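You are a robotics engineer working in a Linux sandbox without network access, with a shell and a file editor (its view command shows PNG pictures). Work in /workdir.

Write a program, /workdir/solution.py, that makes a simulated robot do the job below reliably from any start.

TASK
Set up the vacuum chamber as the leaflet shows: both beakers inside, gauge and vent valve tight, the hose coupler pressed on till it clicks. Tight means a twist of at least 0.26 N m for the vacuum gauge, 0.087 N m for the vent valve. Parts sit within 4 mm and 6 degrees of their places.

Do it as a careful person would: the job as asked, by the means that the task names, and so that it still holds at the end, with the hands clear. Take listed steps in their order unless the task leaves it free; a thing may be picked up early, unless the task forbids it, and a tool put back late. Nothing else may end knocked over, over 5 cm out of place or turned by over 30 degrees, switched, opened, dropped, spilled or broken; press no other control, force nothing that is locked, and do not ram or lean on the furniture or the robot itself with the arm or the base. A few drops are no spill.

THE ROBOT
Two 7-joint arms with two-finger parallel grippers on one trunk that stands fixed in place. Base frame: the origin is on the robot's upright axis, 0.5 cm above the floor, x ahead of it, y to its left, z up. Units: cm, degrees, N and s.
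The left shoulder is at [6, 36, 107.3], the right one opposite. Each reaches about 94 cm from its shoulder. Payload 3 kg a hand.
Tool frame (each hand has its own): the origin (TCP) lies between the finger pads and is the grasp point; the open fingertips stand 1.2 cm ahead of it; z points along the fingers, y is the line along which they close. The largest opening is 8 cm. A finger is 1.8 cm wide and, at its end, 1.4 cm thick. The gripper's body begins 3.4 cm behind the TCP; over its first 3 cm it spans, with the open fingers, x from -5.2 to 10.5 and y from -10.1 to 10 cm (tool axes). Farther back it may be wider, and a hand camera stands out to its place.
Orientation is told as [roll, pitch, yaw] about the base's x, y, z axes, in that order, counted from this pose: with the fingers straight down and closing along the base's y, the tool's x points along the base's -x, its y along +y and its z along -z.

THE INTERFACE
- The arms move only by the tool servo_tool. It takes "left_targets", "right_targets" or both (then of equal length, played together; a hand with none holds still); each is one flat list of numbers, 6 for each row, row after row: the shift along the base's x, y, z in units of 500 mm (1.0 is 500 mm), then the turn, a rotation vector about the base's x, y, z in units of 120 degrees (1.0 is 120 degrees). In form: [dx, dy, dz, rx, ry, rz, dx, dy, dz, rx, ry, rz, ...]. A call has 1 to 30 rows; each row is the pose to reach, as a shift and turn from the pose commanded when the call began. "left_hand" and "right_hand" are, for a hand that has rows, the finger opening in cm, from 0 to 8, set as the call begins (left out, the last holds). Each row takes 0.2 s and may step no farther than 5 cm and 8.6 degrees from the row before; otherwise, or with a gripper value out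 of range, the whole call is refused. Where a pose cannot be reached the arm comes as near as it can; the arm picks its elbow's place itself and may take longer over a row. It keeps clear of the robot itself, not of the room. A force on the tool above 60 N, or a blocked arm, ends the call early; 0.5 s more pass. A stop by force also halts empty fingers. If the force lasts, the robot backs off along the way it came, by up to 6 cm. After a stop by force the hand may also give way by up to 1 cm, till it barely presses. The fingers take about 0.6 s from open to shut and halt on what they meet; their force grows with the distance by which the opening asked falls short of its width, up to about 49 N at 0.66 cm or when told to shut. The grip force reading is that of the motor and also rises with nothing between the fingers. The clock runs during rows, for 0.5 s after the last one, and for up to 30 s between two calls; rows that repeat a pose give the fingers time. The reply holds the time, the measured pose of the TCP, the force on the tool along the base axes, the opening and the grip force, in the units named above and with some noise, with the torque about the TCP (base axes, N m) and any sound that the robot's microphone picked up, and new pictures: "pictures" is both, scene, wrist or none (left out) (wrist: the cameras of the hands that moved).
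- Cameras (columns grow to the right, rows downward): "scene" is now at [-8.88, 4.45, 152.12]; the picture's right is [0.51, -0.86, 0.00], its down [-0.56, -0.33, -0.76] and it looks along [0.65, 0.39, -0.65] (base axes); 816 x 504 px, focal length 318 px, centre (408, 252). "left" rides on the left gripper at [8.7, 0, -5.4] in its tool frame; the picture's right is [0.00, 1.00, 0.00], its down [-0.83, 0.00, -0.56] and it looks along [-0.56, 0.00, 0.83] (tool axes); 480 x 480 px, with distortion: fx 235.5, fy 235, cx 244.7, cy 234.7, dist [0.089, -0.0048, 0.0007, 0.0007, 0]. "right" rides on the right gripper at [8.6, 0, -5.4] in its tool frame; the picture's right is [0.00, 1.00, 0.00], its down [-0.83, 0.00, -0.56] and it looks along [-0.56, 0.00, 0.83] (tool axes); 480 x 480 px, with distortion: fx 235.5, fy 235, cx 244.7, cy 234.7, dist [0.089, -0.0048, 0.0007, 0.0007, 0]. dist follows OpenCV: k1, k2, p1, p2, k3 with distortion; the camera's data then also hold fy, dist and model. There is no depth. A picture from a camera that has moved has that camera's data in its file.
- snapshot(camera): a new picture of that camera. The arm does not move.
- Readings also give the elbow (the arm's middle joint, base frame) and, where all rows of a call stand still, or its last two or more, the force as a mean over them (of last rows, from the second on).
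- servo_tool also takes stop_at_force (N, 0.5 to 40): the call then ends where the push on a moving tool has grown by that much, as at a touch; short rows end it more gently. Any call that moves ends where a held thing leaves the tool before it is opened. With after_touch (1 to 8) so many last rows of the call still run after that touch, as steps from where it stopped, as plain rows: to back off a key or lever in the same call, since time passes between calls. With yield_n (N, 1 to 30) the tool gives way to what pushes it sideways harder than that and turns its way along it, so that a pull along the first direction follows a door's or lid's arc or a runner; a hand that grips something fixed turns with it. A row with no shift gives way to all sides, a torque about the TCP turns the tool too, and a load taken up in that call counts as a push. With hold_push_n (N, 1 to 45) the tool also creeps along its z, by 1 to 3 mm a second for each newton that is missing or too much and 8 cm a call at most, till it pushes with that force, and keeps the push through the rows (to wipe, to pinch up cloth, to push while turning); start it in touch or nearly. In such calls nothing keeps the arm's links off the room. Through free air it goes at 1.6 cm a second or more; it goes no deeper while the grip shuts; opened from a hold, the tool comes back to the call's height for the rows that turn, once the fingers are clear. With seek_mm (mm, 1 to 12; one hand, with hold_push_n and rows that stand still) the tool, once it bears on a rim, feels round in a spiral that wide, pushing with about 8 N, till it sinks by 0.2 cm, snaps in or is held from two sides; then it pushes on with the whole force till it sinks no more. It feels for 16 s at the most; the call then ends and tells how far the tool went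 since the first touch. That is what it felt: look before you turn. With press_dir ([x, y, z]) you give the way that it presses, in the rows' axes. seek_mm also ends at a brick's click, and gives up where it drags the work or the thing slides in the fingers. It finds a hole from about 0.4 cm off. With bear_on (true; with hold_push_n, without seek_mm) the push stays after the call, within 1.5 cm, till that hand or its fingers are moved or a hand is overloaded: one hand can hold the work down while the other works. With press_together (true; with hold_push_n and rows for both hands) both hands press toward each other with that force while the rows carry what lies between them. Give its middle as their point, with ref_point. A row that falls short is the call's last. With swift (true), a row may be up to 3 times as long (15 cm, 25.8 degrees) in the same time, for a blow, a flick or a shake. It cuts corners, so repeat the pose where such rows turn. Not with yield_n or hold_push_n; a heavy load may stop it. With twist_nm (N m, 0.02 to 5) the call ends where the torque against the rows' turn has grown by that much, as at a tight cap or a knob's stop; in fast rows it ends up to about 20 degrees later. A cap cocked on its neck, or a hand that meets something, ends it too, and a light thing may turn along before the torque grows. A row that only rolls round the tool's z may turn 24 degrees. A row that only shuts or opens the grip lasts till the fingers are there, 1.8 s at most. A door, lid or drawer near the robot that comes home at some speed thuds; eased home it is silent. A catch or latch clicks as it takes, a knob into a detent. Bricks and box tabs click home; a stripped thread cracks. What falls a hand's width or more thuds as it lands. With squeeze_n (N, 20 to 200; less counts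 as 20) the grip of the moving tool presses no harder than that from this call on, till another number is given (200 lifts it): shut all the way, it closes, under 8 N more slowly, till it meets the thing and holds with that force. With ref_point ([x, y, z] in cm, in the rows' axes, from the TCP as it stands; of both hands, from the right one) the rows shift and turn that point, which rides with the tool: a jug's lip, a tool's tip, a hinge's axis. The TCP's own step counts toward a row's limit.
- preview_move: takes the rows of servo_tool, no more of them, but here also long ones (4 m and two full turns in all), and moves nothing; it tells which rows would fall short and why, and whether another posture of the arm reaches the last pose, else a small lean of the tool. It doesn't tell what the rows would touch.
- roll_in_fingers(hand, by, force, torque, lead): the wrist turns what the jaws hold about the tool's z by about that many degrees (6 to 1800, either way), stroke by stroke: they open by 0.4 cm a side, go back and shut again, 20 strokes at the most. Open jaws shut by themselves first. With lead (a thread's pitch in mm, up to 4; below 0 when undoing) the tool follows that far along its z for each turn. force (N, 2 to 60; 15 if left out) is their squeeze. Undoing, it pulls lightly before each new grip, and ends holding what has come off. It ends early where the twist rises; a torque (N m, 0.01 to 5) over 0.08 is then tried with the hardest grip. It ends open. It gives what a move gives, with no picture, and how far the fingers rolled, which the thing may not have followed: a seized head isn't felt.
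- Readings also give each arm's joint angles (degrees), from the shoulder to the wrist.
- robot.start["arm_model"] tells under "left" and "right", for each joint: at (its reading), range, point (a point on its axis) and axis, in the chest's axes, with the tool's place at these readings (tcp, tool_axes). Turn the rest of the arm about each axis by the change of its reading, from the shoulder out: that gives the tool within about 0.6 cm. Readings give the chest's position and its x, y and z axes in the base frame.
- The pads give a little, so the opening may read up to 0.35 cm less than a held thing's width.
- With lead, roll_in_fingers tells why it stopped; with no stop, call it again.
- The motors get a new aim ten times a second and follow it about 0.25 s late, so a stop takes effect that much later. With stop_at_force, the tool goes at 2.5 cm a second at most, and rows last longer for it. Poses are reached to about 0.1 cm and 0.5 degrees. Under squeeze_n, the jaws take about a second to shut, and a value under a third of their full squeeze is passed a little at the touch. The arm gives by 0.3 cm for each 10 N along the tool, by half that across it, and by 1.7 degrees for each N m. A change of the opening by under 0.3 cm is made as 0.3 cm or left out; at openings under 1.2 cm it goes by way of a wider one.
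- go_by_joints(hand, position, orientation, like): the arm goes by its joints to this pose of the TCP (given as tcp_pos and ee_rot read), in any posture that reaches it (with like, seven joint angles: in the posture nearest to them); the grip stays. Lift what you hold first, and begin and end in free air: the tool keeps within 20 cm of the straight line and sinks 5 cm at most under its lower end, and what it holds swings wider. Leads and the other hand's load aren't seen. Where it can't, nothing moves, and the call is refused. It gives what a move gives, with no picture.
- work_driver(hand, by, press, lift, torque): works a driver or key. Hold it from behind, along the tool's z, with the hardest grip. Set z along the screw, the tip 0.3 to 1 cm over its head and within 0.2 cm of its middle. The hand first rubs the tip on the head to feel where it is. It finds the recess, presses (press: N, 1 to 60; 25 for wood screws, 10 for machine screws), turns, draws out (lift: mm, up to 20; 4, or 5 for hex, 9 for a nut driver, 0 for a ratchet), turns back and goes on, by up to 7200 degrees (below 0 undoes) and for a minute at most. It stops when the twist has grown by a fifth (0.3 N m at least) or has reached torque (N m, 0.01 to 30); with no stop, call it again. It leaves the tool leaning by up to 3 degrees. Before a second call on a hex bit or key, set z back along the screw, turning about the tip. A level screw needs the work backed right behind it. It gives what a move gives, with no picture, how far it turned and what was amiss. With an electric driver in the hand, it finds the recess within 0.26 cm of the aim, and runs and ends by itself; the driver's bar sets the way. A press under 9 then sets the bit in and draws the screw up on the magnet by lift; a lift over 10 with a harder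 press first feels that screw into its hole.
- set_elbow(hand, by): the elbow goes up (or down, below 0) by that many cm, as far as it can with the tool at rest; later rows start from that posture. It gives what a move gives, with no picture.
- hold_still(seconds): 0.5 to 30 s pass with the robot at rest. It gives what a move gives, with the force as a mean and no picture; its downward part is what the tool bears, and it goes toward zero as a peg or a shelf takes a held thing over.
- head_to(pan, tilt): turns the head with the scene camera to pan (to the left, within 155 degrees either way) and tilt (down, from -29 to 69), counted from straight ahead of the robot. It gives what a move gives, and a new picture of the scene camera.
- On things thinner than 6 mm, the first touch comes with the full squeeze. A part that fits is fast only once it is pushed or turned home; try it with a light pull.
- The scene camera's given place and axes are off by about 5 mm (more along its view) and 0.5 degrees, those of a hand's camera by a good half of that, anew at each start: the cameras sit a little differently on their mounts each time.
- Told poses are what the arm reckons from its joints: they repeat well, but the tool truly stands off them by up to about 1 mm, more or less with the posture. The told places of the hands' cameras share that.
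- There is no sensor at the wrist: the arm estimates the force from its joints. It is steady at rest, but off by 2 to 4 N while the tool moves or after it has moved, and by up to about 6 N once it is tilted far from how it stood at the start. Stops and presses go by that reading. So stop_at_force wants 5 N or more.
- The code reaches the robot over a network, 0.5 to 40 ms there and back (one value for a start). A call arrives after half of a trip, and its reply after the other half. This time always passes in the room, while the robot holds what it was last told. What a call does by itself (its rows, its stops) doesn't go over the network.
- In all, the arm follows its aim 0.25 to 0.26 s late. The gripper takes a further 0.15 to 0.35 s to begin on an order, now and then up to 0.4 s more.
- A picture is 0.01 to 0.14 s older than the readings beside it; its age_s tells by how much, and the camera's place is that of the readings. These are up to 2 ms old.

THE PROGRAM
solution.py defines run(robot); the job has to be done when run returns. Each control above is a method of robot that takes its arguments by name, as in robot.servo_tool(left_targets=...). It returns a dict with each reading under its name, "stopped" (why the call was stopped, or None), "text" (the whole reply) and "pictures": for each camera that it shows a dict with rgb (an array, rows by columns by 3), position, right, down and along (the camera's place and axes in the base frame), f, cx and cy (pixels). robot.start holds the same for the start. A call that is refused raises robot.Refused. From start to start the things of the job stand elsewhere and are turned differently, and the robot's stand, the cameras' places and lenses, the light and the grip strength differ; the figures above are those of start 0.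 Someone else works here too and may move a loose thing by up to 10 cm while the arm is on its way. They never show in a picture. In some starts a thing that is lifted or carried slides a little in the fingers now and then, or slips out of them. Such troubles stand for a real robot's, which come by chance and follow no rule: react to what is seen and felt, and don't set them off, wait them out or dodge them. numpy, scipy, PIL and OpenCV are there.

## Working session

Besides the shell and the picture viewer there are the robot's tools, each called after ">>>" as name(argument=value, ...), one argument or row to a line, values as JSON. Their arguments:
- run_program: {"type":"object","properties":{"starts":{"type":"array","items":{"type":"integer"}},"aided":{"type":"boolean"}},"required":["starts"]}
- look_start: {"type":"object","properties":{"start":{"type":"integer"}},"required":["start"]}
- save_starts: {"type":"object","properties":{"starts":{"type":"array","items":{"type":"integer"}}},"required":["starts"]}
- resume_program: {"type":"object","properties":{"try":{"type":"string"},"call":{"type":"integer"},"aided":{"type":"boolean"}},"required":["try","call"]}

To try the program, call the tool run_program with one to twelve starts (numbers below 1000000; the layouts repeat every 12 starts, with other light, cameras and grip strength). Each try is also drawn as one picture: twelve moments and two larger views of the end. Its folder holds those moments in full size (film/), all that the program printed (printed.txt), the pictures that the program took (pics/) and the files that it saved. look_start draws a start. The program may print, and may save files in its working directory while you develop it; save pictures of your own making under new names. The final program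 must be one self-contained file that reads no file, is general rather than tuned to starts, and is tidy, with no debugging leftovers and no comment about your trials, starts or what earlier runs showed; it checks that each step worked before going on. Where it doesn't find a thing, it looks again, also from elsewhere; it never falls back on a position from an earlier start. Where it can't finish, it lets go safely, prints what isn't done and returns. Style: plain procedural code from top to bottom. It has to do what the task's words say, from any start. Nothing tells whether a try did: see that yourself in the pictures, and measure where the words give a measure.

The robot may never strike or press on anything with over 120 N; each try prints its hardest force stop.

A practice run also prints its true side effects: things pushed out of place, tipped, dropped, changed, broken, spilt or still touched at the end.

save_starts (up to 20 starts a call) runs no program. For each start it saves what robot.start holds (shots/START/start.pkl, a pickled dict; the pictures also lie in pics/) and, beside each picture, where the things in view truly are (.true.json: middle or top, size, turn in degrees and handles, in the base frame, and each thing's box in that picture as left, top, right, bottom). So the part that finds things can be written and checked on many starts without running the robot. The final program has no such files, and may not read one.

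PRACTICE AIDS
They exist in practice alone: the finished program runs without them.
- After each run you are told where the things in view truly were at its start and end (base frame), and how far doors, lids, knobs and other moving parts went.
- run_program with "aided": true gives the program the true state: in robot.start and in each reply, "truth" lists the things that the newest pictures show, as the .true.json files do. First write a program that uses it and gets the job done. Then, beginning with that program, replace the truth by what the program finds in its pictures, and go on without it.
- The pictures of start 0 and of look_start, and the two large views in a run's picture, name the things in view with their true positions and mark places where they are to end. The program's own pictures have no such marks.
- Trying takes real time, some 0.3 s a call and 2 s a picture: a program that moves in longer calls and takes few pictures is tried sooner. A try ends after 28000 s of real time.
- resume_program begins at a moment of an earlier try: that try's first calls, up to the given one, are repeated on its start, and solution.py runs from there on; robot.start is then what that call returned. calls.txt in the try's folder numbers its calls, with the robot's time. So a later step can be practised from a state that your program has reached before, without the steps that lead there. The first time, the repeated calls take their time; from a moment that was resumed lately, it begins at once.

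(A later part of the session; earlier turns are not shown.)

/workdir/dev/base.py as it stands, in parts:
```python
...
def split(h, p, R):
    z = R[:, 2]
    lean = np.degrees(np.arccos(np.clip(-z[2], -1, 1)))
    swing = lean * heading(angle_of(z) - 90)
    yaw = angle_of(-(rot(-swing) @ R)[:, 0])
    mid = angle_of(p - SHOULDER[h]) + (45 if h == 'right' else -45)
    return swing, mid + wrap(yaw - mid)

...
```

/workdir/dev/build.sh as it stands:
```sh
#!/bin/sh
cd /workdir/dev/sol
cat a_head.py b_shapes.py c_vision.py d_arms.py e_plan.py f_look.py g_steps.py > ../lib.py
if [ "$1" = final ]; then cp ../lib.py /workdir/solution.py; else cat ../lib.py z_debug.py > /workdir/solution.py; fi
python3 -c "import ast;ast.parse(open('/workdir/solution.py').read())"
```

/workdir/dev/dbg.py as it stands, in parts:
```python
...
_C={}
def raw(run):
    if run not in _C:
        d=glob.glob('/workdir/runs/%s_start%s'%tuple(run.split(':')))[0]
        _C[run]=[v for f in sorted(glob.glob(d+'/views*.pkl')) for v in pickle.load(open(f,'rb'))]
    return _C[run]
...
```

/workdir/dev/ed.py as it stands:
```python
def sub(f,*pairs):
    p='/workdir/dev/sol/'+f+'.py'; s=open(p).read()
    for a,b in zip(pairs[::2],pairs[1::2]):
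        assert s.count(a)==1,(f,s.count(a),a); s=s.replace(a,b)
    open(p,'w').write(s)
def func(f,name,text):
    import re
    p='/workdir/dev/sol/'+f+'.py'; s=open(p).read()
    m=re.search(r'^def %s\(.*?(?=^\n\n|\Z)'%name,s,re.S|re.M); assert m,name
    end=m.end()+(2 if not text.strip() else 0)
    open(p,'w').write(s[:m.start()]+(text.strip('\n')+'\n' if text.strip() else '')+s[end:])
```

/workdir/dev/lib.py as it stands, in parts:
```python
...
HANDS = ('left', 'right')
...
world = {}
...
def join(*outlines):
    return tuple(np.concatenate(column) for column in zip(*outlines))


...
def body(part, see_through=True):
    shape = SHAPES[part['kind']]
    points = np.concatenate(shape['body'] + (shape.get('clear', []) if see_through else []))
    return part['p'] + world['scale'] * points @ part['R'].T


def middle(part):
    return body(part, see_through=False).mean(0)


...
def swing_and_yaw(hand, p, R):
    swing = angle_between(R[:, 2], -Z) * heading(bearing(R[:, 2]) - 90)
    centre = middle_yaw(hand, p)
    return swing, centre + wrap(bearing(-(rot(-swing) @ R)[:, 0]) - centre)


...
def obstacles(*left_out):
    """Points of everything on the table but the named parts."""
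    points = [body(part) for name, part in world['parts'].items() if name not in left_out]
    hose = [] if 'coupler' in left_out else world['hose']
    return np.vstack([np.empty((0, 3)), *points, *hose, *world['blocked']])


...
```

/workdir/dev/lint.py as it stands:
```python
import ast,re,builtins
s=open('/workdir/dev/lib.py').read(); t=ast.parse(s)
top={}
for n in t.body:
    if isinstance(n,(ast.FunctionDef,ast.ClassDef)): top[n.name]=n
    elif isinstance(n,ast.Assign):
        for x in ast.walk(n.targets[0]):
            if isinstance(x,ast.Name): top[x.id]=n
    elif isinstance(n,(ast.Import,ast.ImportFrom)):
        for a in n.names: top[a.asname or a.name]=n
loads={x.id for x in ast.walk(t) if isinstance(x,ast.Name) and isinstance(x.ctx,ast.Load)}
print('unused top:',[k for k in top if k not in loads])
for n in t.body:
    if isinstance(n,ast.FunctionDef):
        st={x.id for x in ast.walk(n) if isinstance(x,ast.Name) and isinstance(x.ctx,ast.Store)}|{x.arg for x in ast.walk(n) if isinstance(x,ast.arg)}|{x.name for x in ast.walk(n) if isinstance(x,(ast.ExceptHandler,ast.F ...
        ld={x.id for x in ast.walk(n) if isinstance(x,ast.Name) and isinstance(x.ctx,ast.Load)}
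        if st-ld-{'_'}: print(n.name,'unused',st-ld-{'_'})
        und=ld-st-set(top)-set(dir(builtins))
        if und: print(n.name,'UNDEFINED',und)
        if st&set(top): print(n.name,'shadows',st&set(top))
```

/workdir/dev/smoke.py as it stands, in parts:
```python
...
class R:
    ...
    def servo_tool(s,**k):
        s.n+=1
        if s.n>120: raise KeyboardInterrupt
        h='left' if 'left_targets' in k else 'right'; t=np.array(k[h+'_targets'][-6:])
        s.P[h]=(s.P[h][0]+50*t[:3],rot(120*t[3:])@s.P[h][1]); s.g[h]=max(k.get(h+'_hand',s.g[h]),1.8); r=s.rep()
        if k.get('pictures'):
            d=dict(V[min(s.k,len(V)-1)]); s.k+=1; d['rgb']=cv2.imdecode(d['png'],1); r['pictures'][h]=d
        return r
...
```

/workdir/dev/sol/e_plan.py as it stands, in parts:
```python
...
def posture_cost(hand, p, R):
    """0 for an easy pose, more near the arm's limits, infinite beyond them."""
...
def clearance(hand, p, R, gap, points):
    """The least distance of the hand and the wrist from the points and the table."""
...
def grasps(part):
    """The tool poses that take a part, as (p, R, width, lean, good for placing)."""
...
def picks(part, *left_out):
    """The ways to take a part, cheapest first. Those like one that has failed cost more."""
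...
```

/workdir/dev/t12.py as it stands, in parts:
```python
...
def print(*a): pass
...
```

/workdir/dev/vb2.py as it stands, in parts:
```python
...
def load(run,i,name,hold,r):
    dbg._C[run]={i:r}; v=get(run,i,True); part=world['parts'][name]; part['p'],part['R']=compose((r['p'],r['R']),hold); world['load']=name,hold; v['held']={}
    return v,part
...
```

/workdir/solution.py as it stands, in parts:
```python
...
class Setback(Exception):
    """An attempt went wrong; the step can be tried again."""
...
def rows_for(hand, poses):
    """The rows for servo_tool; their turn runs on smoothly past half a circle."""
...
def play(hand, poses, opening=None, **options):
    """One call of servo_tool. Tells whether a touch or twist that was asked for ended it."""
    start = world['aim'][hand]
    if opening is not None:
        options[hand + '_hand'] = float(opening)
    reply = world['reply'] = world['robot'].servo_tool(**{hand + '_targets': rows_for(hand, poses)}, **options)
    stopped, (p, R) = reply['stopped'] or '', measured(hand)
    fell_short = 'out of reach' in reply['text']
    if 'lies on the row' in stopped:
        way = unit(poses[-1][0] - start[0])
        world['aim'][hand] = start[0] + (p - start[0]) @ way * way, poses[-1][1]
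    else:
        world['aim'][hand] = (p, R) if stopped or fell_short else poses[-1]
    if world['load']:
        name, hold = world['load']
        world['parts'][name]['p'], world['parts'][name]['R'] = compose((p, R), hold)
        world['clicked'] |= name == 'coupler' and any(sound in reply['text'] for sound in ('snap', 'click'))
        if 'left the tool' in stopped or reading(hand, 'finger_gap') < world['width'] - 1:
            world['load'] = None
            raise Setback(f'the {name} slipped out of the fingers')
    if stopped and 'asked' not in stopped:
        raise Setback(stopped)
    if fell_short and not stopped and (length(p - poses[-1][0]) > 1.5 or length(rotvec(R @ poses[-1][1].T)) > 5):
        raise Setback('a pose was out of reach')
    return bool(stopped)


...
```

```bash
cd /workdir/dev; cat > t18.py <<'E'
from dbg import *
for f in ('2_valve_2','2_valve_4'):
    world.clear(); world.update(pickle.load(open('fails/%s.pkl'%f,'rb'))); world['hose']=world['hose'][:1]
    name='valve'; part=world['parts'][name]; pts=obstacles(name)
    print(part['p'],middle(part),len(picks(part)),world['parts']['coupler']['p'],world['hose'][0][-1])
    n0=0
    for p,R,w,lean,good in grasps(part):
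      for h in HANDS:
        pc=posture_cost(h,p,R)
        c={n:clearance(h,p,R,w+1,body(q)) for n,q in world['parts'].items() if n!=name}; n=min(c,key=c.get)
        if np.isfinite(pc) and (c[n]>0 or f[-1]=='2') and n0<16: n0+=1; print(h,p,'w%.1f'%w,'yaw %d'%swing_and_yaw(h,p,R)[1],lean,'pc %.1f'%(pc),n,'%.2f'%c[n], 'all %.2f'%clearance(h,p,R,w+1,pts))
E
python3 t18.py
```

```text
[ 82.07 -33.84  74.85] [ 82.87 -30.96  75.82] 0 [ 77.65 -36.6   76.43] 79.54990511143214
right [ 83.08 -30.17  76.09] w3.0 yaw 74 0 pc 0.8 coupler 0.00 all 0.00
right [ 83.08 -30.17  76.09] w3.0 yaw 74 20 pc 0.3 coupler 0.00 all 0.00
right [ 83.08 -30.17  76.52] w3.0 yaw 74 0 pc 0.4 coupler 0.00 all 0.00
right [ 82.68 -31.64  75.65] w4.8 yaw 164 0 pc 1.0 coupler 0.00 all 0.00
right [ 82.68 -31.64  75.89] w4.8 yaw 164 -20 pc 1.2 coupler 0.00 all 0.00
right [ 82.68 -31.64  75.95] w4.8 yaw 164 -35 pc 1.8 coupler 0.00 all 0.00
right [ 82.68 -31.64  75.94] w4.8 yaw 164 -45 pc 2.1 holder 0.00 all 0.00
right [ 82.68 -31.64  75.9 ] w4.8 yaw 164 -52 pc 2.9 holder 0.00 all 0.00
right [ 82.68 -31.64  76.8 ] w4.8 yaw 164 0 pc 0.5 coupler 0.00 all 0.00
right [ 82.68 -31.64  76.8 ] w4.8 yaw 164 0 pc 1.7 coupler 0.00 all 0.00
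right [ 82.68 -31.64  75.65] w4.8 yaw -15 0 pc 0.7 coupler 0.00 all 0.00
right [ 82.68 -31.64  75.89] w4.8 yaw -15 20 pc 0.9 holder 0.00 all 0.00
right [ 82.68 -31.64  76.8 ] w4.8 yaw -15 0 pc 1.4 coupler 0.00 all 0.00
right [ 82.68 -31.64  76.8 ] w4.8 yaw -15 0 pc 0.2 coupler 0.00 all 0.00
right [ 82.48 -32.37  75.65] w1.5 yaw 74 0 pc 0.5 coupler 0.00 all 0.00
right [ 82.48 -32.37  75.89] w1.5 yaw 74 -20 pc 1.4 holder 0.56 all 0.56
[ 80.16 -26.87  79.23] [ 80.16 -26.87  76.09] 0 [ 77.65 -36.6   76.43] 79.54990511143214
```

```bash
cd /workdir/dev; ./build.sh; python3 lint.py; python3 smoke.py | tail -1; tail -2 ../solution.py | cut -c1-80
```

```text
unused top: ['run']
ok ['gasket', 'carrier', 'pot', 'holder', 'lid', 'first beaker', 'second beaker', 'coupler', 'gauge', 'valve'] []
    [pickle.dump(_D['views'][i:i+60],open('views%d.pkl'%(i//60),'wb')) for i in 
    print('cpu %.0f s, real %.0f s, %d pictures'%(_time.process_time()-t0,_time.
```

>>> run_program(
  starts=[120,121,122,123,124,125,126,127,128,129,130,131],
  aided=true,
)

```text
start 120: the program ran to its end; ended at 1139 s after 489 calls; force stops 0; side effects: none; picture: runs/032_start120/film.png
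truly, at the start (base frame, cm): vacuum pot middle [78.8, 37.1, 78.7], turned 113.0 degrees; cup carrier middle [56.3, 40.8, 78.0], turned 91.0 degrees; silicone beaker middle [67.0, 54.8, 77.5], turned -79.0 degrees; silicone beaker middle [75.3, 60.6, 77.5], turned 159.0 degrees; rim gasket middle [52.8, 68.3, 74.3], turned 10.0 degrees; chamber lid middle [65.8, 10.9, 76.5], turned -72.0 degrees; vacuum gauge middle [60.4, -15.2, 74.6], turned -43.0 degrees; vent valve middle [59.1, -5.9, 75.0], turned -41.0 degrees; hose coupler middle [72.4, -17.8, 77.5], turned -85.0 degrees; fittings holder middle [71.2, -11.1, 75.3], turned -85.0 degrees
truly, at the end (base frame, cm): vacuum pot middle [60.0, 32.4, 78.7], turned 114.0 degrees; cup carrier middle [60.2, 32.5, 78.5], turned 90.0 degrees; silicone beaker middle [60.4, 37.1, 78.5], turned -80.0 degrees; silicone beaker middle [60.3, 27.9, 78.5], turned 160.0 degrees; rim gasket middle [59.8, 32.4, 83.8], turned 9.0 degrees; chamber lid middle [59.7, 32.3, 87.0], turned -93.0 degrees; vacuum gauge middle [59.7, 32.3, 90.4], turned -34.0 degrees; vent valve middle [60.0, 38.3, 89.2], turned 96.0 degrees; hose coupler middle [60.0, 26.4, 90.2], turned -89.0 degrees
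The chamber is set up.
cpu 65 s, real 1636 s, 87 pictures

start 121: the program ran to its end; ended at 1197 s after 508 calls; force stops 0; side effects: none; picture: runs/032_start121/film.png
truly, at the start (base frame, cm): vacuum pot middle [87.6, 8.5, 78.7], turned -82.0 degrees; cup carrier middle [64.9, 11.3, 78.0], turned 13.0 degrees; silicone beaker middle [74.2, 27.2, 77.5], turned -54.0 degrees; silicone beaker middle [81.8, 44.0, 77.5], turned 178.0 degrees; rim gasket middle [65.8, 42.9, 74.3], turned -78.0 degrees; chamber lid middle [70.3, -8.5, 76.5], turned -83.0 degrees; vacuum gauge middle [77.9, -39.8, 74.6], turned -21.0 degrees; vent valve middle [65.9, -24.5, 75.0], turned 81.0 degrees; hose coupler middle [76.5, -34.2, 77.5], turned -87.0 degrees; fittings holder middle [75.6, -27.4, 75.3], turned -87.0 degrees
truly, at the end (base frame, cm): vacuum pot middle [66.9, 13.2, 78.7], turned -84.0 degrees; cup carrier middle [67.2, 13.1, 78.5], turned -92.0 degrees; silicone beaker middle [67.1, 8.5, 78.5], turned -44.0 degrees; silicone beaker middle [67.3, 17.6, 78.5], turned 173.0 degrees; rim gasket middle [66.9, 13.3, 83.8], turned -86.0 degrees; chamber lid middle [66.9, 13.2, 87.0], turned -95.0 degrees; vacuum gauge middle [66.9, 13.2, 90.4], turned -39.0 degrees; vent valve middle [67.4, 19.1, 89.2], turned 75.0 degrees; hose coupler middle [67.0, 7.2, 90.2], turned -90.0 degrees
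The chamber is set up.
cpu 69 s, real 1684 s, 91 pictures

start 122: the program ran to its end; ended at 1250 s after 529 calls; force stops 0; side effects: none; picture: runs/032_start122/film.png
truly, at the start (base frame, cm): vacuum pot middle [86.8, 5.8, 79.6], turned -93.0 degrees; cup carrier middle [61.1, 15.4, 78.9], turned -173.0 degrees; silicone beaker middle [78.5, 22.0, 78.4], turned -22.0 degrees; silicone beaker middle [69.7, 35.7, 78.4], turned 14.0 degrees; rim gasket middle [65.7, 50.4, 75.2], turned 99.0 degrees; chamber lid middle [70.1, -10.8, 77.4], turned -79.0 degrees; vacuum gauge middle [66.0, -28.0, 75.5], turned 12.0 degrees; vent valve middle [79.0, -47.4, 75.9], turned 80.0 degrees; hose coupler middle [78.1, -36.4, 78.4], turned -71.0 degrees
truly, at the end (base frame, cm): vacuum pot middle [66.6, 11.1, 79.6], turned -103.0 degrees; cup carrier middle [66.5, 11.3, 79.4], turned 84.0 degrees; silicone beaker middle [66.0, 6.6, 79.4], turned 0.0 degrees; silicone beaker middle [66.9, 15.7, 79.4], turned 7.0 degrees; rim gasket middle [66.6, 11.2, 84.7], turned 89.0 degrees; chamber lid middle [66.6, 11.2, 87.9], turned -97.0 degrees; vacuum gauge middle [66.6, 11.2, 91.3], turned -40.0 degrees; vent valve middle [67.4, 17.1, 90.1], turned 158.0 degrees; hose coupler middle [66.4, 5.2, 91.1], turned -91.0 degrees
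Trying again: the gauge has moved
The chamber is set up.
cpu 76 s, real 1712 s, 97 pictures

start 123: the program ran to its end; ended at 1247 s after 531 calls; force stops 0; side effects: none; picture: runs/032_start123/film.png
truly, at the start (base frame, cm): vacuum pot middle [85.7, 3.6, 78.5], turned -84.0 degrees; cup carrier middle [63.2, 20.4, 77.8], turned 90.0 degrees; silicone beaker middle [85.2, 38.6, 77.3], turned 4.0 degrees; silicone beaker middle [81.5, 21.6, 77.3], turned -98.0 degrees; rim gasket middle [57.1, 45.8, 74.1], turned 85.0 degrees; chamber lid middle [67.0, -8.8, 76.3], turned -81.0 degrees; vacuum gauge middle [64.3, -27.3, 74.4], turned 155.0 degrees; vent valve middle [69.7, -44.4, 74.8], turned -66.0 degrees; hose coupler middle [74.8, -38.5, 77.3], turned -77.0 degrees; fittings holder middle [72.6, -32.0, 75.1], turned -77.0 degrees
truly, at the end (base frame, cm): vacuum pot middle [64.0, 13.1, 78.5], turned -83.0 degrees; cup carrier middle [64.3, 13.0, 78.3], turned 91.0 degrees; silicone beaker middle [64.4, 17.6, 78.3], turned -70.0 degrees; silicone beaker middle [64.5, 8.5, 78.3], turned -81.0 degrees; rim gasket middle [63.9, 13.2, 83.6], turned 83.0 degrees; chamber lid middle [63.9, 13.1, 86.8], turned -93.0 degrees; vacuum gauge middle [63.9, 13.1, 90.3], turned -141.0 degrees; vent valve middle [64.1, 19.1, 89.0], turned 76.0 degrees; hose coupler middle [64.1, 7.5, 90.0], turned -57.0 degrees
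The chamber is set up.
cpu 76 s, real 1708 s, 96 pictures

start 124: the program ran to its end; ended at 1274 s after 550 calls; force stops 0; side effects: none; picture: runs/032_start124/film.png
truly, at the start (base frame, cm): vacuum pot middle [83.3, 18.9, 79.5], turned -173.0 degrees; cup carrier middle [63.6, 21.4, 78.7], turned -85.0 degrees; silicone beaker middle [69.9, 7.7, 78.2], turned 150.0 degrees; silicone beaker middle [82.5, 36.1, 78.2], turned 42.0 degrees; rim gasket middle [62.8, 46.3, 75.0], turned -79.0 degrees; chamber lid middle [72.2, -8.7, 77.2], turned -80.0 degrees; vacuum gauge middle [61.8, -34.9, 75.3], turned 113.0 degrees; vent valve middle [68.1, -44.6, 75.7], turned -169.0 degrees; hose coupler middle [68.7, -38.9, 78.2], turned -86.0 degrees; fittings holder middle [67.7, -32.1, 76.0], turned -86.0 degrees
truly, at the end (base frame, cm): vacuum pot middle [64.3, 21.3, 79.5], turned -171.0 degrees; cup carrier middle [64.5, 21.3, 79.2], turned -89.0 degrees; silicone beaker middle [64.7, 16.7, 79.2], turned 135.0 degrees; silicone beaker middle [64.4, 25.8, 79.2], turned -3.0 degrees; rim gasket middle [64.3, 21.3, 84.5], turned -78.0 degrees; chamber lid middle [64.3, 21.3, 87.7], turned -89.0 degrees; vacuum gauge middle [64.3, 21.3, 91.2], turned 88.0 degrees; vent valve middle [64.2, 27.3, 89.9], turned 98.0 degrees; hose coupler middle [65.0, 15.0, 90.9], turned -121.0 degrees
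The chamber is set up.
cpu 71 s, real 1813 s, 91 pictures

start 125: the program ran to its end; ended at 1242 s after 537 calls; force stops 0; side effects: none; picture: runs/032_start125/film.png
truly, at the start (base frame, cm): vacuum pot middle [86.5, 2.0, 79.3], turned -77.0 degrees; cup carrier middle [65.3, 15.0, 78.6], turned -97.0 degrees; silicone beaker middle [60.4, 28.9, 78.1], turned -101.0 degrees; silicone beaker middle [82.1, 18.1, 78.1], turned 33.0 degrees; rim gasket middle [60.8, 45.4, 74.9], turned 76.0 degrees; chamber lid middle [65.4, -11.2, 77.1], turned -92.0 degrees; vacuum gauge middle [54.5, -24.5, 75.2], turned 148.0 degrees; vent valve middle [57.6, -45.6, 75.6], turned 16.0 degrees; hose coupler middle [66.0, -41.8, 78.1], turned -96.0 degrees; fittings holder middle [66.2, -35.0, 75.9], turned -96.0 degrees
truly, at the end (base frame, cm): vacuum pot middle [65.5, 11.1, 79.3], turned -75.0 degrees; cup carrier middle [65.7, 11.0, 79.1], turned 93.0 degrees; silicone beaker middle [66.0, 6.4, 79.1], turned -100.0 degrees; silicone beaker middle [65.6, 15.5, 79.1], turned 79.0 degrees; rim gasket middle [65.4, 11.2, 84.4], turned 76.0 degrees; chamber lid middle [65.3, 11.2, 87.6], turned -90.0 degrees; vacuum gauge middle [65.3, 11.2, 91.1], turned 72.0 degrees; vent valve middle [65.3, 17.2, 89.8], turned 86.0 degrees; hose coupler middle [65.8, 4.9, 90.8], turned -120.0 degrees
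The chamber is set up.
cpu 67 s, real 1766 s, 92 pictures

start 126: the program ran to its end; ended at 1244 s after 530 calls; force stops 0; side effects: none; picture: runs/032_start126/film.png
truly, at the start (base frame, cm): vacuum pot middle [86.4, -1.4, 79.3], turned -98.0 degrees; cup carrier middle [65.8, 22.8, 78.5], turned -100.0 degrees; silicone beaker middle [71.6, 4.9, 78.1], turned 20.0 degrees; silicone beaker middle [84.7, 18.3, 78.1], turned 56.0 degrees; rim gasket middle [72.3, 44.4, 74.8], turned 1.0 degrees; chamber lid middle [64.8, -10.6, 77.0], turned -88.0 degrees; vacuum gauge middle [62.2, -36.9, 75.1], turned -157.0 degrees; vent valve middle [55.9, -29.5, 75.5], turned -126.0 degrees; hose coupler middle [67.7, -42.6, 78.0], turned -89.0 degrees; fittings holder middle [66.9, -35.8, 75.8], turned -88.0 degrees
truly, at the end (base frame, cm): vacuum pot middle [67.4, 11.3, 79.3], turned -96.0 degrees; cup carrier middle [67.4, 11.4, 79.0], turned -89.0 degrees; silicone beaker middle [67.6, 6.7, 79.1], turned 22.0 degrees; silicone beaker middle [67.3, 16.0, 79.1], turned 102.0 degrees; rim gasket middle [67.4, 11.4, 84.3], turned 1.0 degrees; chamber lid middle [67.4, 11.4, 87.5], turned -88.0 degrees; vacuum gauge middle [67.4, 11.4, 91.0], turned -30.0 degrees; vent valve middle [67.2, 17.4, 89.8], turned 165.0 degrees; hose coupler middle [68.2, 5.1, 90.8], turned -121.0 degrees
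The chamber is set up.
cpu 69 s, real 1664 s, 98 pictures

start 127: the program ran to its end; ended at 1497 s after 635 calls; force stops 0; side effects: none; picture: runs/032_start127/film.png
truly, at the start (base frame, cm): vacuum pot middle [84.3, 12.4, 79.6], turned 1.0 degrees; cup carrier middle [62.2, 13.6, 78.8], turned 163.0 degrees; silicone beaker middle [82.9, 27.6, 78.3], turned -54.0 degrees; silicone beaker middle [81.4, 48.7, 78.3], turned -37.0 degrees; rim gasket middle [62.6, 40.1, 75.1], turned -77.0 degrees; chamber lid middle [67.0, -13.6, 77.3], turned -84.0 degrees; vacuum gauge middle [71.3, -47.6, 75.4], turned -154.0 degrees; vent valve middle [63.1, -32.9, 75.8], turned 66.0 degrees; hose coupler middle [71.8, -39.8, 78.3], turned -89.0 degrees; fittings holder middle [71.1, -33.0, 76.1], turned -89.0 degrees
truly, at the end (base frame, cm): vacuum pot middle [66.1, 8.6, 79.6], turned -1.0 degrees; cup carrier middle [66.4, 8.6, 79.3], turned 87.0 degrees; silicone beaker middle [66.2, 4.0, 79.3], turned -171.0 degrees; silicone beaker middle [66.5, 13.1, 79.3], turned -37.0 degrees; rim gasket middle [66.1, 8.6, 84.6], turned -74.0 degrees; chamber lid middle [66.0, 8.5, 87.8], turned -95.0 degrees; vacuum gauge middle [66.0, 8.5, 91.3], turned -151.0 degrees; vent valve middle [66.5, 14.5, 90.0], turned 82.0 degrees; hose coupler middle [65.9, 2.2, 91.0], turned -122.0 degrees
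Trying again: the first beaker slipped out of the fingers
Trying again: the first beaker slipped out of the fingers
The chamber is set up.
cpu 97 s, real 1979 s, 114 pictures

start 128: the program ran to its end; ended at 1264 s after 536 calls; force stops 0; side effects: none; picture: runs/032_start128/film.png
truly, at the start (base frame, cm): vacuum pot middle [85.1, 28.2, 78.5], turned 14.0 degrees; cup carrier middle [63.6, 29.9, 77.8], turned -96.0 degrees; silicone beaker middle [89.3, 46.3, 77.3], turned -96.0 degrees; silicone beaker middle [81.4, 49.7, 77.3], turned -174.0 degrees; rim gasket middle [64.3, 55.9, 74.1], turned 109.0 degrees; chamber lid middle [75.0, 2.5, 76.3], turned -84.0 degrees; vacuum gauge middle [58.1, -22.6, 74.4], turned 4.0 degrees; vent valve middle [60.2, -14.1, 74.8], turned 29.0 degrees; hose coupler middle [70.9, -27.4, 77.3], turned -88.0 degrees
truly, at the end (base frame, cm): vacuum pot middle [66.2, 21.9, 78.5], turned 14.0 degrees; cup carrier middle [66.4, 22.0, 78.3], turned -90.0 degrees; silicone beaker middle [66.5, 26.6, 78.3], turned 174.0 degrees; silicone beaker middle [66.4, 17.5, 78.3], turned 141.0 degrees; rim gasket middle [66.2, 22.0, 83.6], turned 108.0 degrees; chamber lid middle [66.1, 22.1, 86.8], turned -95.0 degrees; vacuum gauge middle [66.1, 22.1, 90.3], turned 175.0 degrees; vent valve middle [66.5, 28.1, 89.0], turned 98.0 degrees; hose coupler middle [66.1, 16.3, 90.0], turned -75.0 degrees
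Trying again: the gauge slipped out of the fingers
The chamber is set up.
cpu 84 s, real 1737 s, 96 pictures

start 129: the program ran to its end; ended at 1309 s after 551 calls; force stops 0; side effects: none; picture: runs/032_start129/film.png
truly, at the start (base frame, cm): vacuum pot middle [84.6, -2.1, 78.3], turned -87.0 degrees; cup carrier middle [64.8, 15.4, 77.6], turned -98.0 degrees; silicone beaker middle [62.3, 1.0, 77.1], turned 105.0 degrees; silicone beaker middle [81.7, 14.1, 77.1], turned 118.0 degrees; rim gasket middle [79.9, 36.5, 73.9], turned 97.0 degrees; chamber lid middle [61.6, -17.1, 76.1], turned -94.0 degrees; vacuum gauge middle [53.4, -32.2, 74.2], turned -14.0 degrees; vent valve middle [61.7, -54.4, 74.6], turned 85.0 degrees; hose coupler middle [59.7, -47.6, 77.1], turned -100.0 degrees; fittings holder middle [60.3, -40.8, 74.9], turned -100.0 degrees
truly, at the end (base frame, cm): vacuum pot middle [68.2, 5.9, 78.3], turned -89.0 degrees; cup carrier middle [68.3, 5.9, 78.1], turned -89.0 degrees; silicone beaker middle [68.4, 1.2, 78.1], turned -30.0 degrees; silicone beaker middle [68.3, 10.7, 78.1], turned 120.0 degrees; rim gasket middle [68.2, 5.8, 83.4], turned 98.0 degrees; chamber lid middle [68.2, 5.8, 86.6], turned -90.0 degrees; vacuum gauge middle [68.2, 5.8, 90.0], turned -31.0 degrees; vent valve middle [68.2, 11.8, 88.8], turned 150.0 degrees; hose coupler middle [68.7, -0.6, 89.8], turned -134.0 degrees; fittings holder middle [60.3, -40.8, 74.9], turned -100.0 degrees
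The chamber is set up.
cpu 75 s, real 1813 s, 103 pictures

start 130: the program ran to its end; ended at 1501 s after 648 calls; force stops 0; side effects: none; picture: runs/032_start130/film.png
truly, at the start (base frame, cm): vacuum pot middle [79.3, 33.1, 79.7], turned -49.0 degrees; cup carrier middle [54.9, 41.7, 79.0], turned -74.0 degrees; silicone beaker middle [68.0, 49.1, 78.5], turned -55.0 degrees; silicone beaker middle [81.3, 50.6, 78.5], turned -15.0 degrees; rim gasket middle [55.2, 69.8, 75.3], turned 62.0 degrees; chamber lid middle [62.7, 8.5, 77.5], turned -77.0 degrees; vacuum gauge middle [81.1, 15.3, 75.6], turned -159.0 degrees; vent valve middle [73.3, -21.1, 76.0], turned 172.0 degrees; hose coupler middle [71.3, -16.4, 78.5], turned -78.0 degrees; fittings holder middle [69.3, -9.9, 76.3], turned -78.0 degrees
truly, at the end (base frame, cm): vacuum pot middle [59.1, 29.6, 79.7], turned -44.0 degrees; cup carrier middle [59.3, 29.7, 79.5], turned -84.0 degrees; silicone beaker middle [58.9, 34.4, 79.5], turned -121.0 degrees; silicone beaker middle [59.6, 25.1, 79.5], turned -148.0 degrees; rim gasket middle [59.0, 29.6, 84.8], turned 58.0 degrees; chamber lid middle [59.1, 29.7, 88.0], turned -89.0 degrees; vacuum gauge middle [59.1, 29.7, 91.5], turned -33.0 degrees; vent valve middle [59.0, 35.7, 90.2], turned 74.0 degrees; hose coupler middle [59.8, 23.9, 91.2], turned -75.0 degrees
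Trying again: the first beaker slipped out of the fingers
Trying again: the second beaker slipped out of the fingers
Trying again: the valve does not sit in the fingers as it should
The chamber is set up.
cpu 98 s, real 1981 s, 118 pictures

start 131: the program ran to its end; ended at 1269 s after 552 calls; force stops 0; side effects: none; picture: runs/032_start131/film.png
truly, at the start (base frame, cm): vacuum pot middle [85.6, 8.5, 80.0], turned 179.0 degrees; cup carrier middle [60.6, 22.8, 79.3], turned 80.0 degrees; silicone beaker middle [84.0, 55.3, 78.8], turned -88.0 degrees; silicone beaker middle [83.6, 26.3, 78.8], turned -115.0 degrees; rim gasket middle [61.4, 53.7, 75.6], turned 115.0 degrees; chamber lid middle [64.4, -2.5, 77.8], turned -86.0 degrees; vacuum gauge middle [75.2, -41.3, 75.9], turned -124.0 degrees; vent valve middle [58.5, -29.0, 76.3], turned -48.0 degrees; hose coupler middle [68.5, -37.1, 78.8], turned -82.0 degrees; fittings holder middle [67.0, -30.4, 76.6], turned -82.0 degrees
truly, at the end (base frame, cm): vacuum pot middle [65.2, 19.1, 80.0], turned 178.0 degrees; cup carrier middle [65.4, 19.0, 79.8], turned 91.0 degrees; silicone beaker middle [65.6, 14.4, 79.8], turned 168.0 degrees; silicone beaker middle [65.4, 23.6, 79.8], turned -71.0 degrees; rim gasket middle [65.1, 19.1, 85.1], turned 112.0 degrees; chamber lid middle [65.0, 19.1, 88.3], turned -90.0 degrees; vacuum gauge middle [65.0, 19.1, 91.8], turned 78.0 degrees; vent valve middle [65.1, 25.1, 90.5], turned 89.0 degrees; hose coupler middle [65.5, 12.8, 91.5], turned -121.0 degrees
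The chamber is set up.
cpu 67 s, real 1735 s, 98 pictures
```

```bash
cd /workdir/dev; cat > off.py <<'E'
from dbg import *
import dbg
N={'vacuum pot':'pot','cup carrier':'carrier','rim gasket':'gasket','chamber lid':'lid'}
for d in sorted(glob.glob('../runs/%s_start*'%sys.argv[1])):
    s=d.split('start')[1]; T={}; rows={}
    for v in raw(sys.argv[1]+':'+s):
        t={N[q['name']]:np.array(q['centre']) for q in v['truth'] if q['name'] in N}
        n=len(pickle.loads(v['world'])['installed'])
        for k,st in (('carrier',0),('gasket',3),('lid',4)):
            if k in t and 'pot' in t and n>=st: rows.setdefault(k,{})[n]=np.round(10*(t[k]-t['pot'])[:2]).astype(int)
    f=lambda k,ns:k[0]+' '+' '.join('%2d,%2d'%tuple(rows[k][n]) for n in ns if n in rows[k])
    print(s,f('carrier',(0,2,7)),'|',f('gasket',(3,4,5,6,7)),'|',f('lid',(4,5,6,7))); dbg._C.clear()
E
python3 off.py 032; python3 off.py 028
```

```text
120 c -1, 1 -1, 1  2, 1 | g  1, 1  1, 1  0,-1 -1, 0 -2, 0 | l  0, 2  0,-1 -2,-1 -3,-1
121 c  1, 0  2, 0  3,-1 | g  0, 0  0, 0  0, 0 -1, 1  0, 1 | l  0,-1  1,-1 -1, 0  0, 0
122 c -2, 2 -2, 1 -1, 2 | g  0, 0  0, 0  0, 1 -1, 1  0, 1 | l  1, 0  0, 0 -1, 1  0, 1
123 c  0, 0  0, 0  3,-1 | g  0, 1  0, 0  0,-1 -1, 1 -1, 1 | l  0,-1  1,-2 -2, 0 -1, 0
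124 c  0, 1  3, 0  2, 0 | g  1, 0  1, 0  1, 1  1, 0  0, 0 | l  1, 0  2, 0  1, 1  0, 0
125 c  1, 0  2,-2  2,-1 | g  1, 0  1, 0  1, 1 -1, 1 -1, 1 | l  1, 0  0, 1 -2, 1 -2, 1
126 c  0, 2  0, 2  0, 1 | g  0, 0  0, 0  0, 1  0, 1  0, 1 | l  0, 1  0, 2  0, 1  0, 1
127 c  0, 1  3,-1  3, 0 | g -1, 0 -1, 1  0,-1 -1, 0  0, 0 | l -1, 0 -1,-2 -1, 0 -1,-1
128 c  1, 0  2, 1  2, 1 | g -1, 0 -1, 0  0, 1  0, 1  0, 1 | l -1, 0 -1, 2 -2, 2 -1, 2
129 c  1,-1  1,-2  1, 0 | g -1,-1 -1,-1  0,-1  0,-1  0,-1 | l -1,-1  0,-2  0,-1  0,-1
130 c  0, 0  2, 1  2, 1 | g  1, 0  1, 0  1, 0 -1, 0 -1, 0 | l  1, 0  1, 0  0, 1  0, 1
131 c  0, 0  0, 0  2,-1 | g  0, 0  0, 0  0, 0 -1, 0 -1, 0 | l  0, 0  0, 0 -2, 0 -2, 0
102 c  0, 0  0, 0  1,-1 | g  1, 1  1, 1  1, 0  1, 0  1, 0 | l  1, 1  1, 0  0, 0  0, 1
107 c  0,-1  0,-1  2,-2 | g  0, 1  0, 1  0, 0 -1, 0 -1, 0 | l  0, 0 -1, 0 -3, 0 -2, 0
108 c  1, 0  1, 0  0, 1 | g  0, 0  0, 0  0, 0  0, 0  0, 0 | l  0, 0  0, 0  1, 1  1, 1
109 c  0, 0  2, 0  2, 0 | g  0, 1  0, 1  1, 1  0, 1  0, 1 | l  0, 1  1, 1  1, 2  1, 2
110 c  0, 0  3,-1  2, 0 | g  0, 0  0, 0  0,-1 -1, 0 -1, 0 | l  1, 1  0,-1 -2, 1 -2, 0
111 c  2, 1  2, 1  3, 1 | g  0, 0  0, 0  1,-1  1,-1  1, 0 | l  0, 0  2,-1  0,-1  1,-1
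112 c -1, 1  2, 1  2, 1 | g  1, 1  0, 1  0,-1  1,-1  0,-1 | l  0, 1  0,-2  0,-2  0,-2
115 c  0, 0  3,-1  3, 0 | g  0, 0  0, 0  1, 0  0, 1  0, 1 | l  1,-1  1,-1  1, 1  1, 1
116 c  2, 1  1, 1  0, 0 | g  0, 0  0, 0  0,-1 -1, 1 -1, 1 | l  0, 0  0, 0 -2, 1 -2, 2
117 c -1,-1  0,-1  0,-1 | g -1, 0 -1, 0 -1, 1 -1, 0 -1, 0 | l -1,-1 -1, 0 -2, 0 -2, 0
118 c  0, 1  0, 0  2, 0 | g  0, 0  0, 0  0, 0 -1, 0 -1, 0 | l -1, 1 -2, 1 -2, 1 -2, 0
77 c  0, 0  2, 0  2,-1 | g  0, 1  1, 1  0, 1 -1, 1  0, 0 | l  1, 1 -1, 1 -2, 1 -1, 1
```

View /workdir/runs/032_start130/film.png

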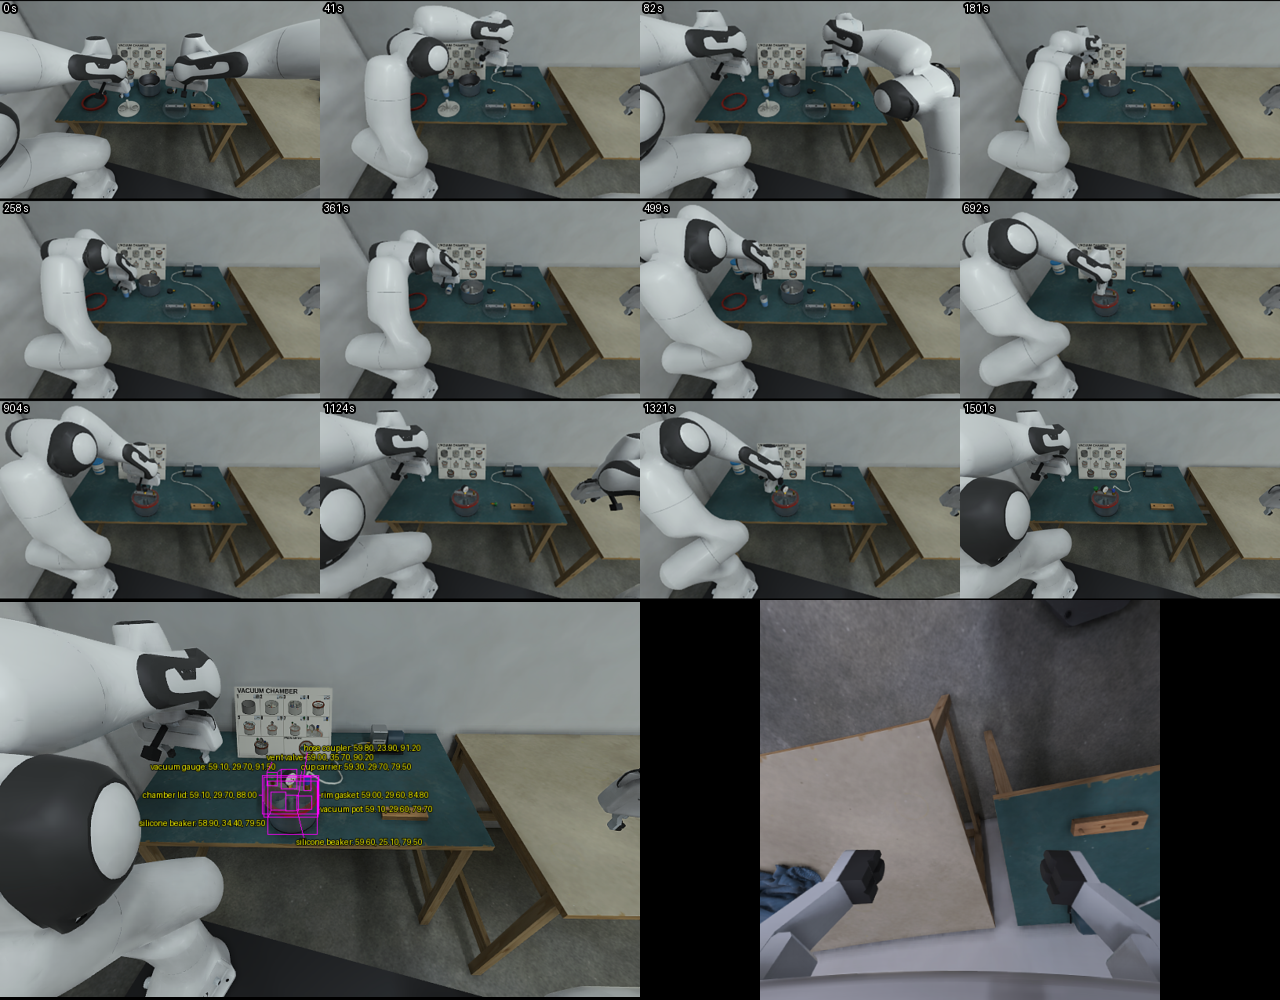

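View /workdir/start0/pics/000_scene.png

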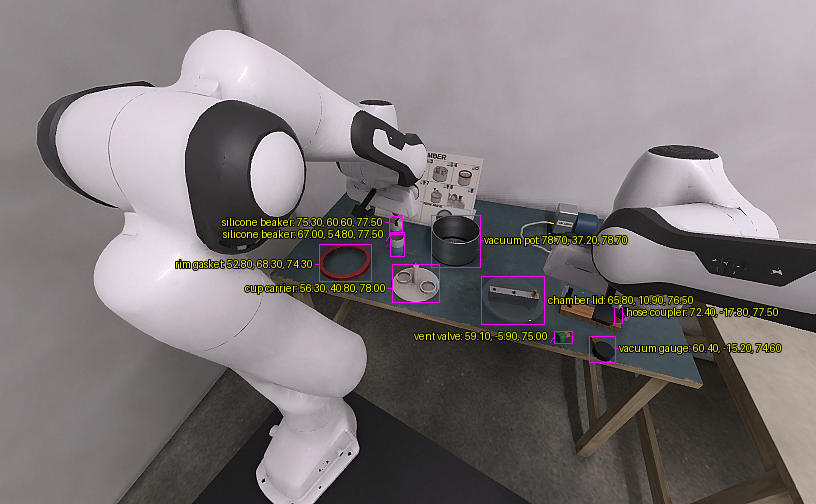

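```bash
cd /workdir/dev; cp -r sol sol_bak32; python3 - <<'E'
from ed import *
sub('d_arms',"""    reply = world['reply'] = world['robot'].servo_tool(**{hand + '_targets': rows_for(hand, poses)}, **options)
""","""    try:
        reply = world['reply'] = world['robot'].servo_tool(**{hand + '_targets': rows_for(hand, poses)}, **options)
    except world['robot'].Refused as refusal:
        raise Setback(f'a move was refused ({refusal})') from refusal
""")
E
./build.sh; python3 lint.py; python3 smoke.py | tail -1; ./build.sh final; wc ../solution.py; grep -n -i "truth\|open(\|pickle\|debug\|practice\|_SETS\|start [0-9]" ../solution.py; grep -n "#" ../solution.py | cut -c1-150; grep -n -B3 -A8 "does not sit" ../runs/032_start130/log.txt | tr -s ' ' | cut -c1-190 | head -12
```

```text
unused top: ['run']
ok ['gasket', 'carrier', 'pot', 'holder', 'lid', 'first beaker', 'second beaker', 'coupler', 'gauge', 'valve'] []
 1790 11195 84550 ../solution.py
17:# What is known of the robot and the room; run() fills it.
29:# ---------------------------------------------------------------- geometry
87:# ---------------------------------------------------------------- shapes of the parts
88:# A part's frame has its origin at the foot and z along its axis. An outline is a tuple of arrays with
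89:# a row for each edge point: place, direction of the edge, direction into the part, the colour that
90:# grows in that direction, and whether the eye can see the point.
273:# Middle and spread of each colour as log lightness, warmth and greenness against the grey of the fingers.
286:# outline: see above; body: points of the surface that hide what is behind them; clear: further points of the surface;
287:# rests: how the part can sit on the table, as (R, height of its origin); spins: turns about its axis to try in a fit;
288:# paint: patches of one colour, as (points, radius around them, colour); leaning: how it can sit against the pot;
289:# in_pot: the poses that it can have in the pot, in the pot's frame.
342:# ---------------------------------------------------------------- measuring in pictures
344:# How far a fit may shift and turn a part: in upright axes, and for a part in the fingers in the tool's axes.
513:# ---------------------------------------------------------------- finding parts
653:# ---------------------------------------------------------------- moving the arms
850:# ---------------------------------------------------------------- choosing grasps and places
852:# Where the fingers take a part: height on its axis, width, yaws against its x axis, distance of a wall from the axis.
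864:# For a part on its side: height on its axis, width, yaws against that axis, whether it can be stood up from this grip.
1083:# ---------------------------------------------------------------- looking
1089:# For the left hand, mirrored for the right: x, y from the middle of its half, distance, yaw, lean.
1271:# ---------------------------------------------------------------- taking and setting down
1431:# ---------------------------------------------------------------- the steps of the job
1435:# For each kind of part: what it goes on, the places there, how high it may stand over them, the step of feeling.
1445:# For these steps: the hands that have to reach the pot, and the pot_cost that is easy and that is bearable.
1594:        world['hose'] = world['hose'][:1]  # Away from the coupler, the hose is limp and may be brushed aside.
257- 446 1078 first_in_reach -> right valve w3.0 o5.2 [ 74.78 -21.39 76.86] yaw 171 lean 17 => [66. 9.14 76.87] yaw 90 lean 18 cost 4.0/7.0 of 8
258- 450 1092 refit -> True v[96, 97, 98] valve c[ 73.2 -21.16 76.02] y81 t90.0 m79 | err [-0.1 -0.06 0.02] y172.0 t90
259- 452 1098 take -> gap 2.77 hold [-4.01 0.26 0.81] [-81.94 60.1 -82.32]
260: 457 1110 measure_load RAISED the valve does not sit in the fingers as it should
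261: 457 1110 put_aside RAISED the valve does not sit in the fingers as it should
262: 457 1110 place_part RAISED the valve does not sit in the fingers as it should
263- 457 1110 recover valve
264- 460 1113 ! stopped in row 13 (right hand): the force on the tool changed by as mu [66.01, 9.26, 76.82] F [-3.0, 1.1, -1.1] Tz 0.03
265- 462 1120 place_part valve
266- 468 1135 refit -> True v[100, 101] valve c[66.56 10.74 75.98] y0 t90.2 m80 | err [-0.04 0.04 0.08] y1.0 t90
267- 468 1135 seated -> False [array([ 7.61, -22.45, -12.17])]
268- 468 1135 first_in_reach -> left valve w3.0 o5.2 [66.56 9.14 76.23] yaw -90 lean 34 => [58.95 35.85 92.16] yaw -89 lean 55 cost 1.3/2.0 of 3
```

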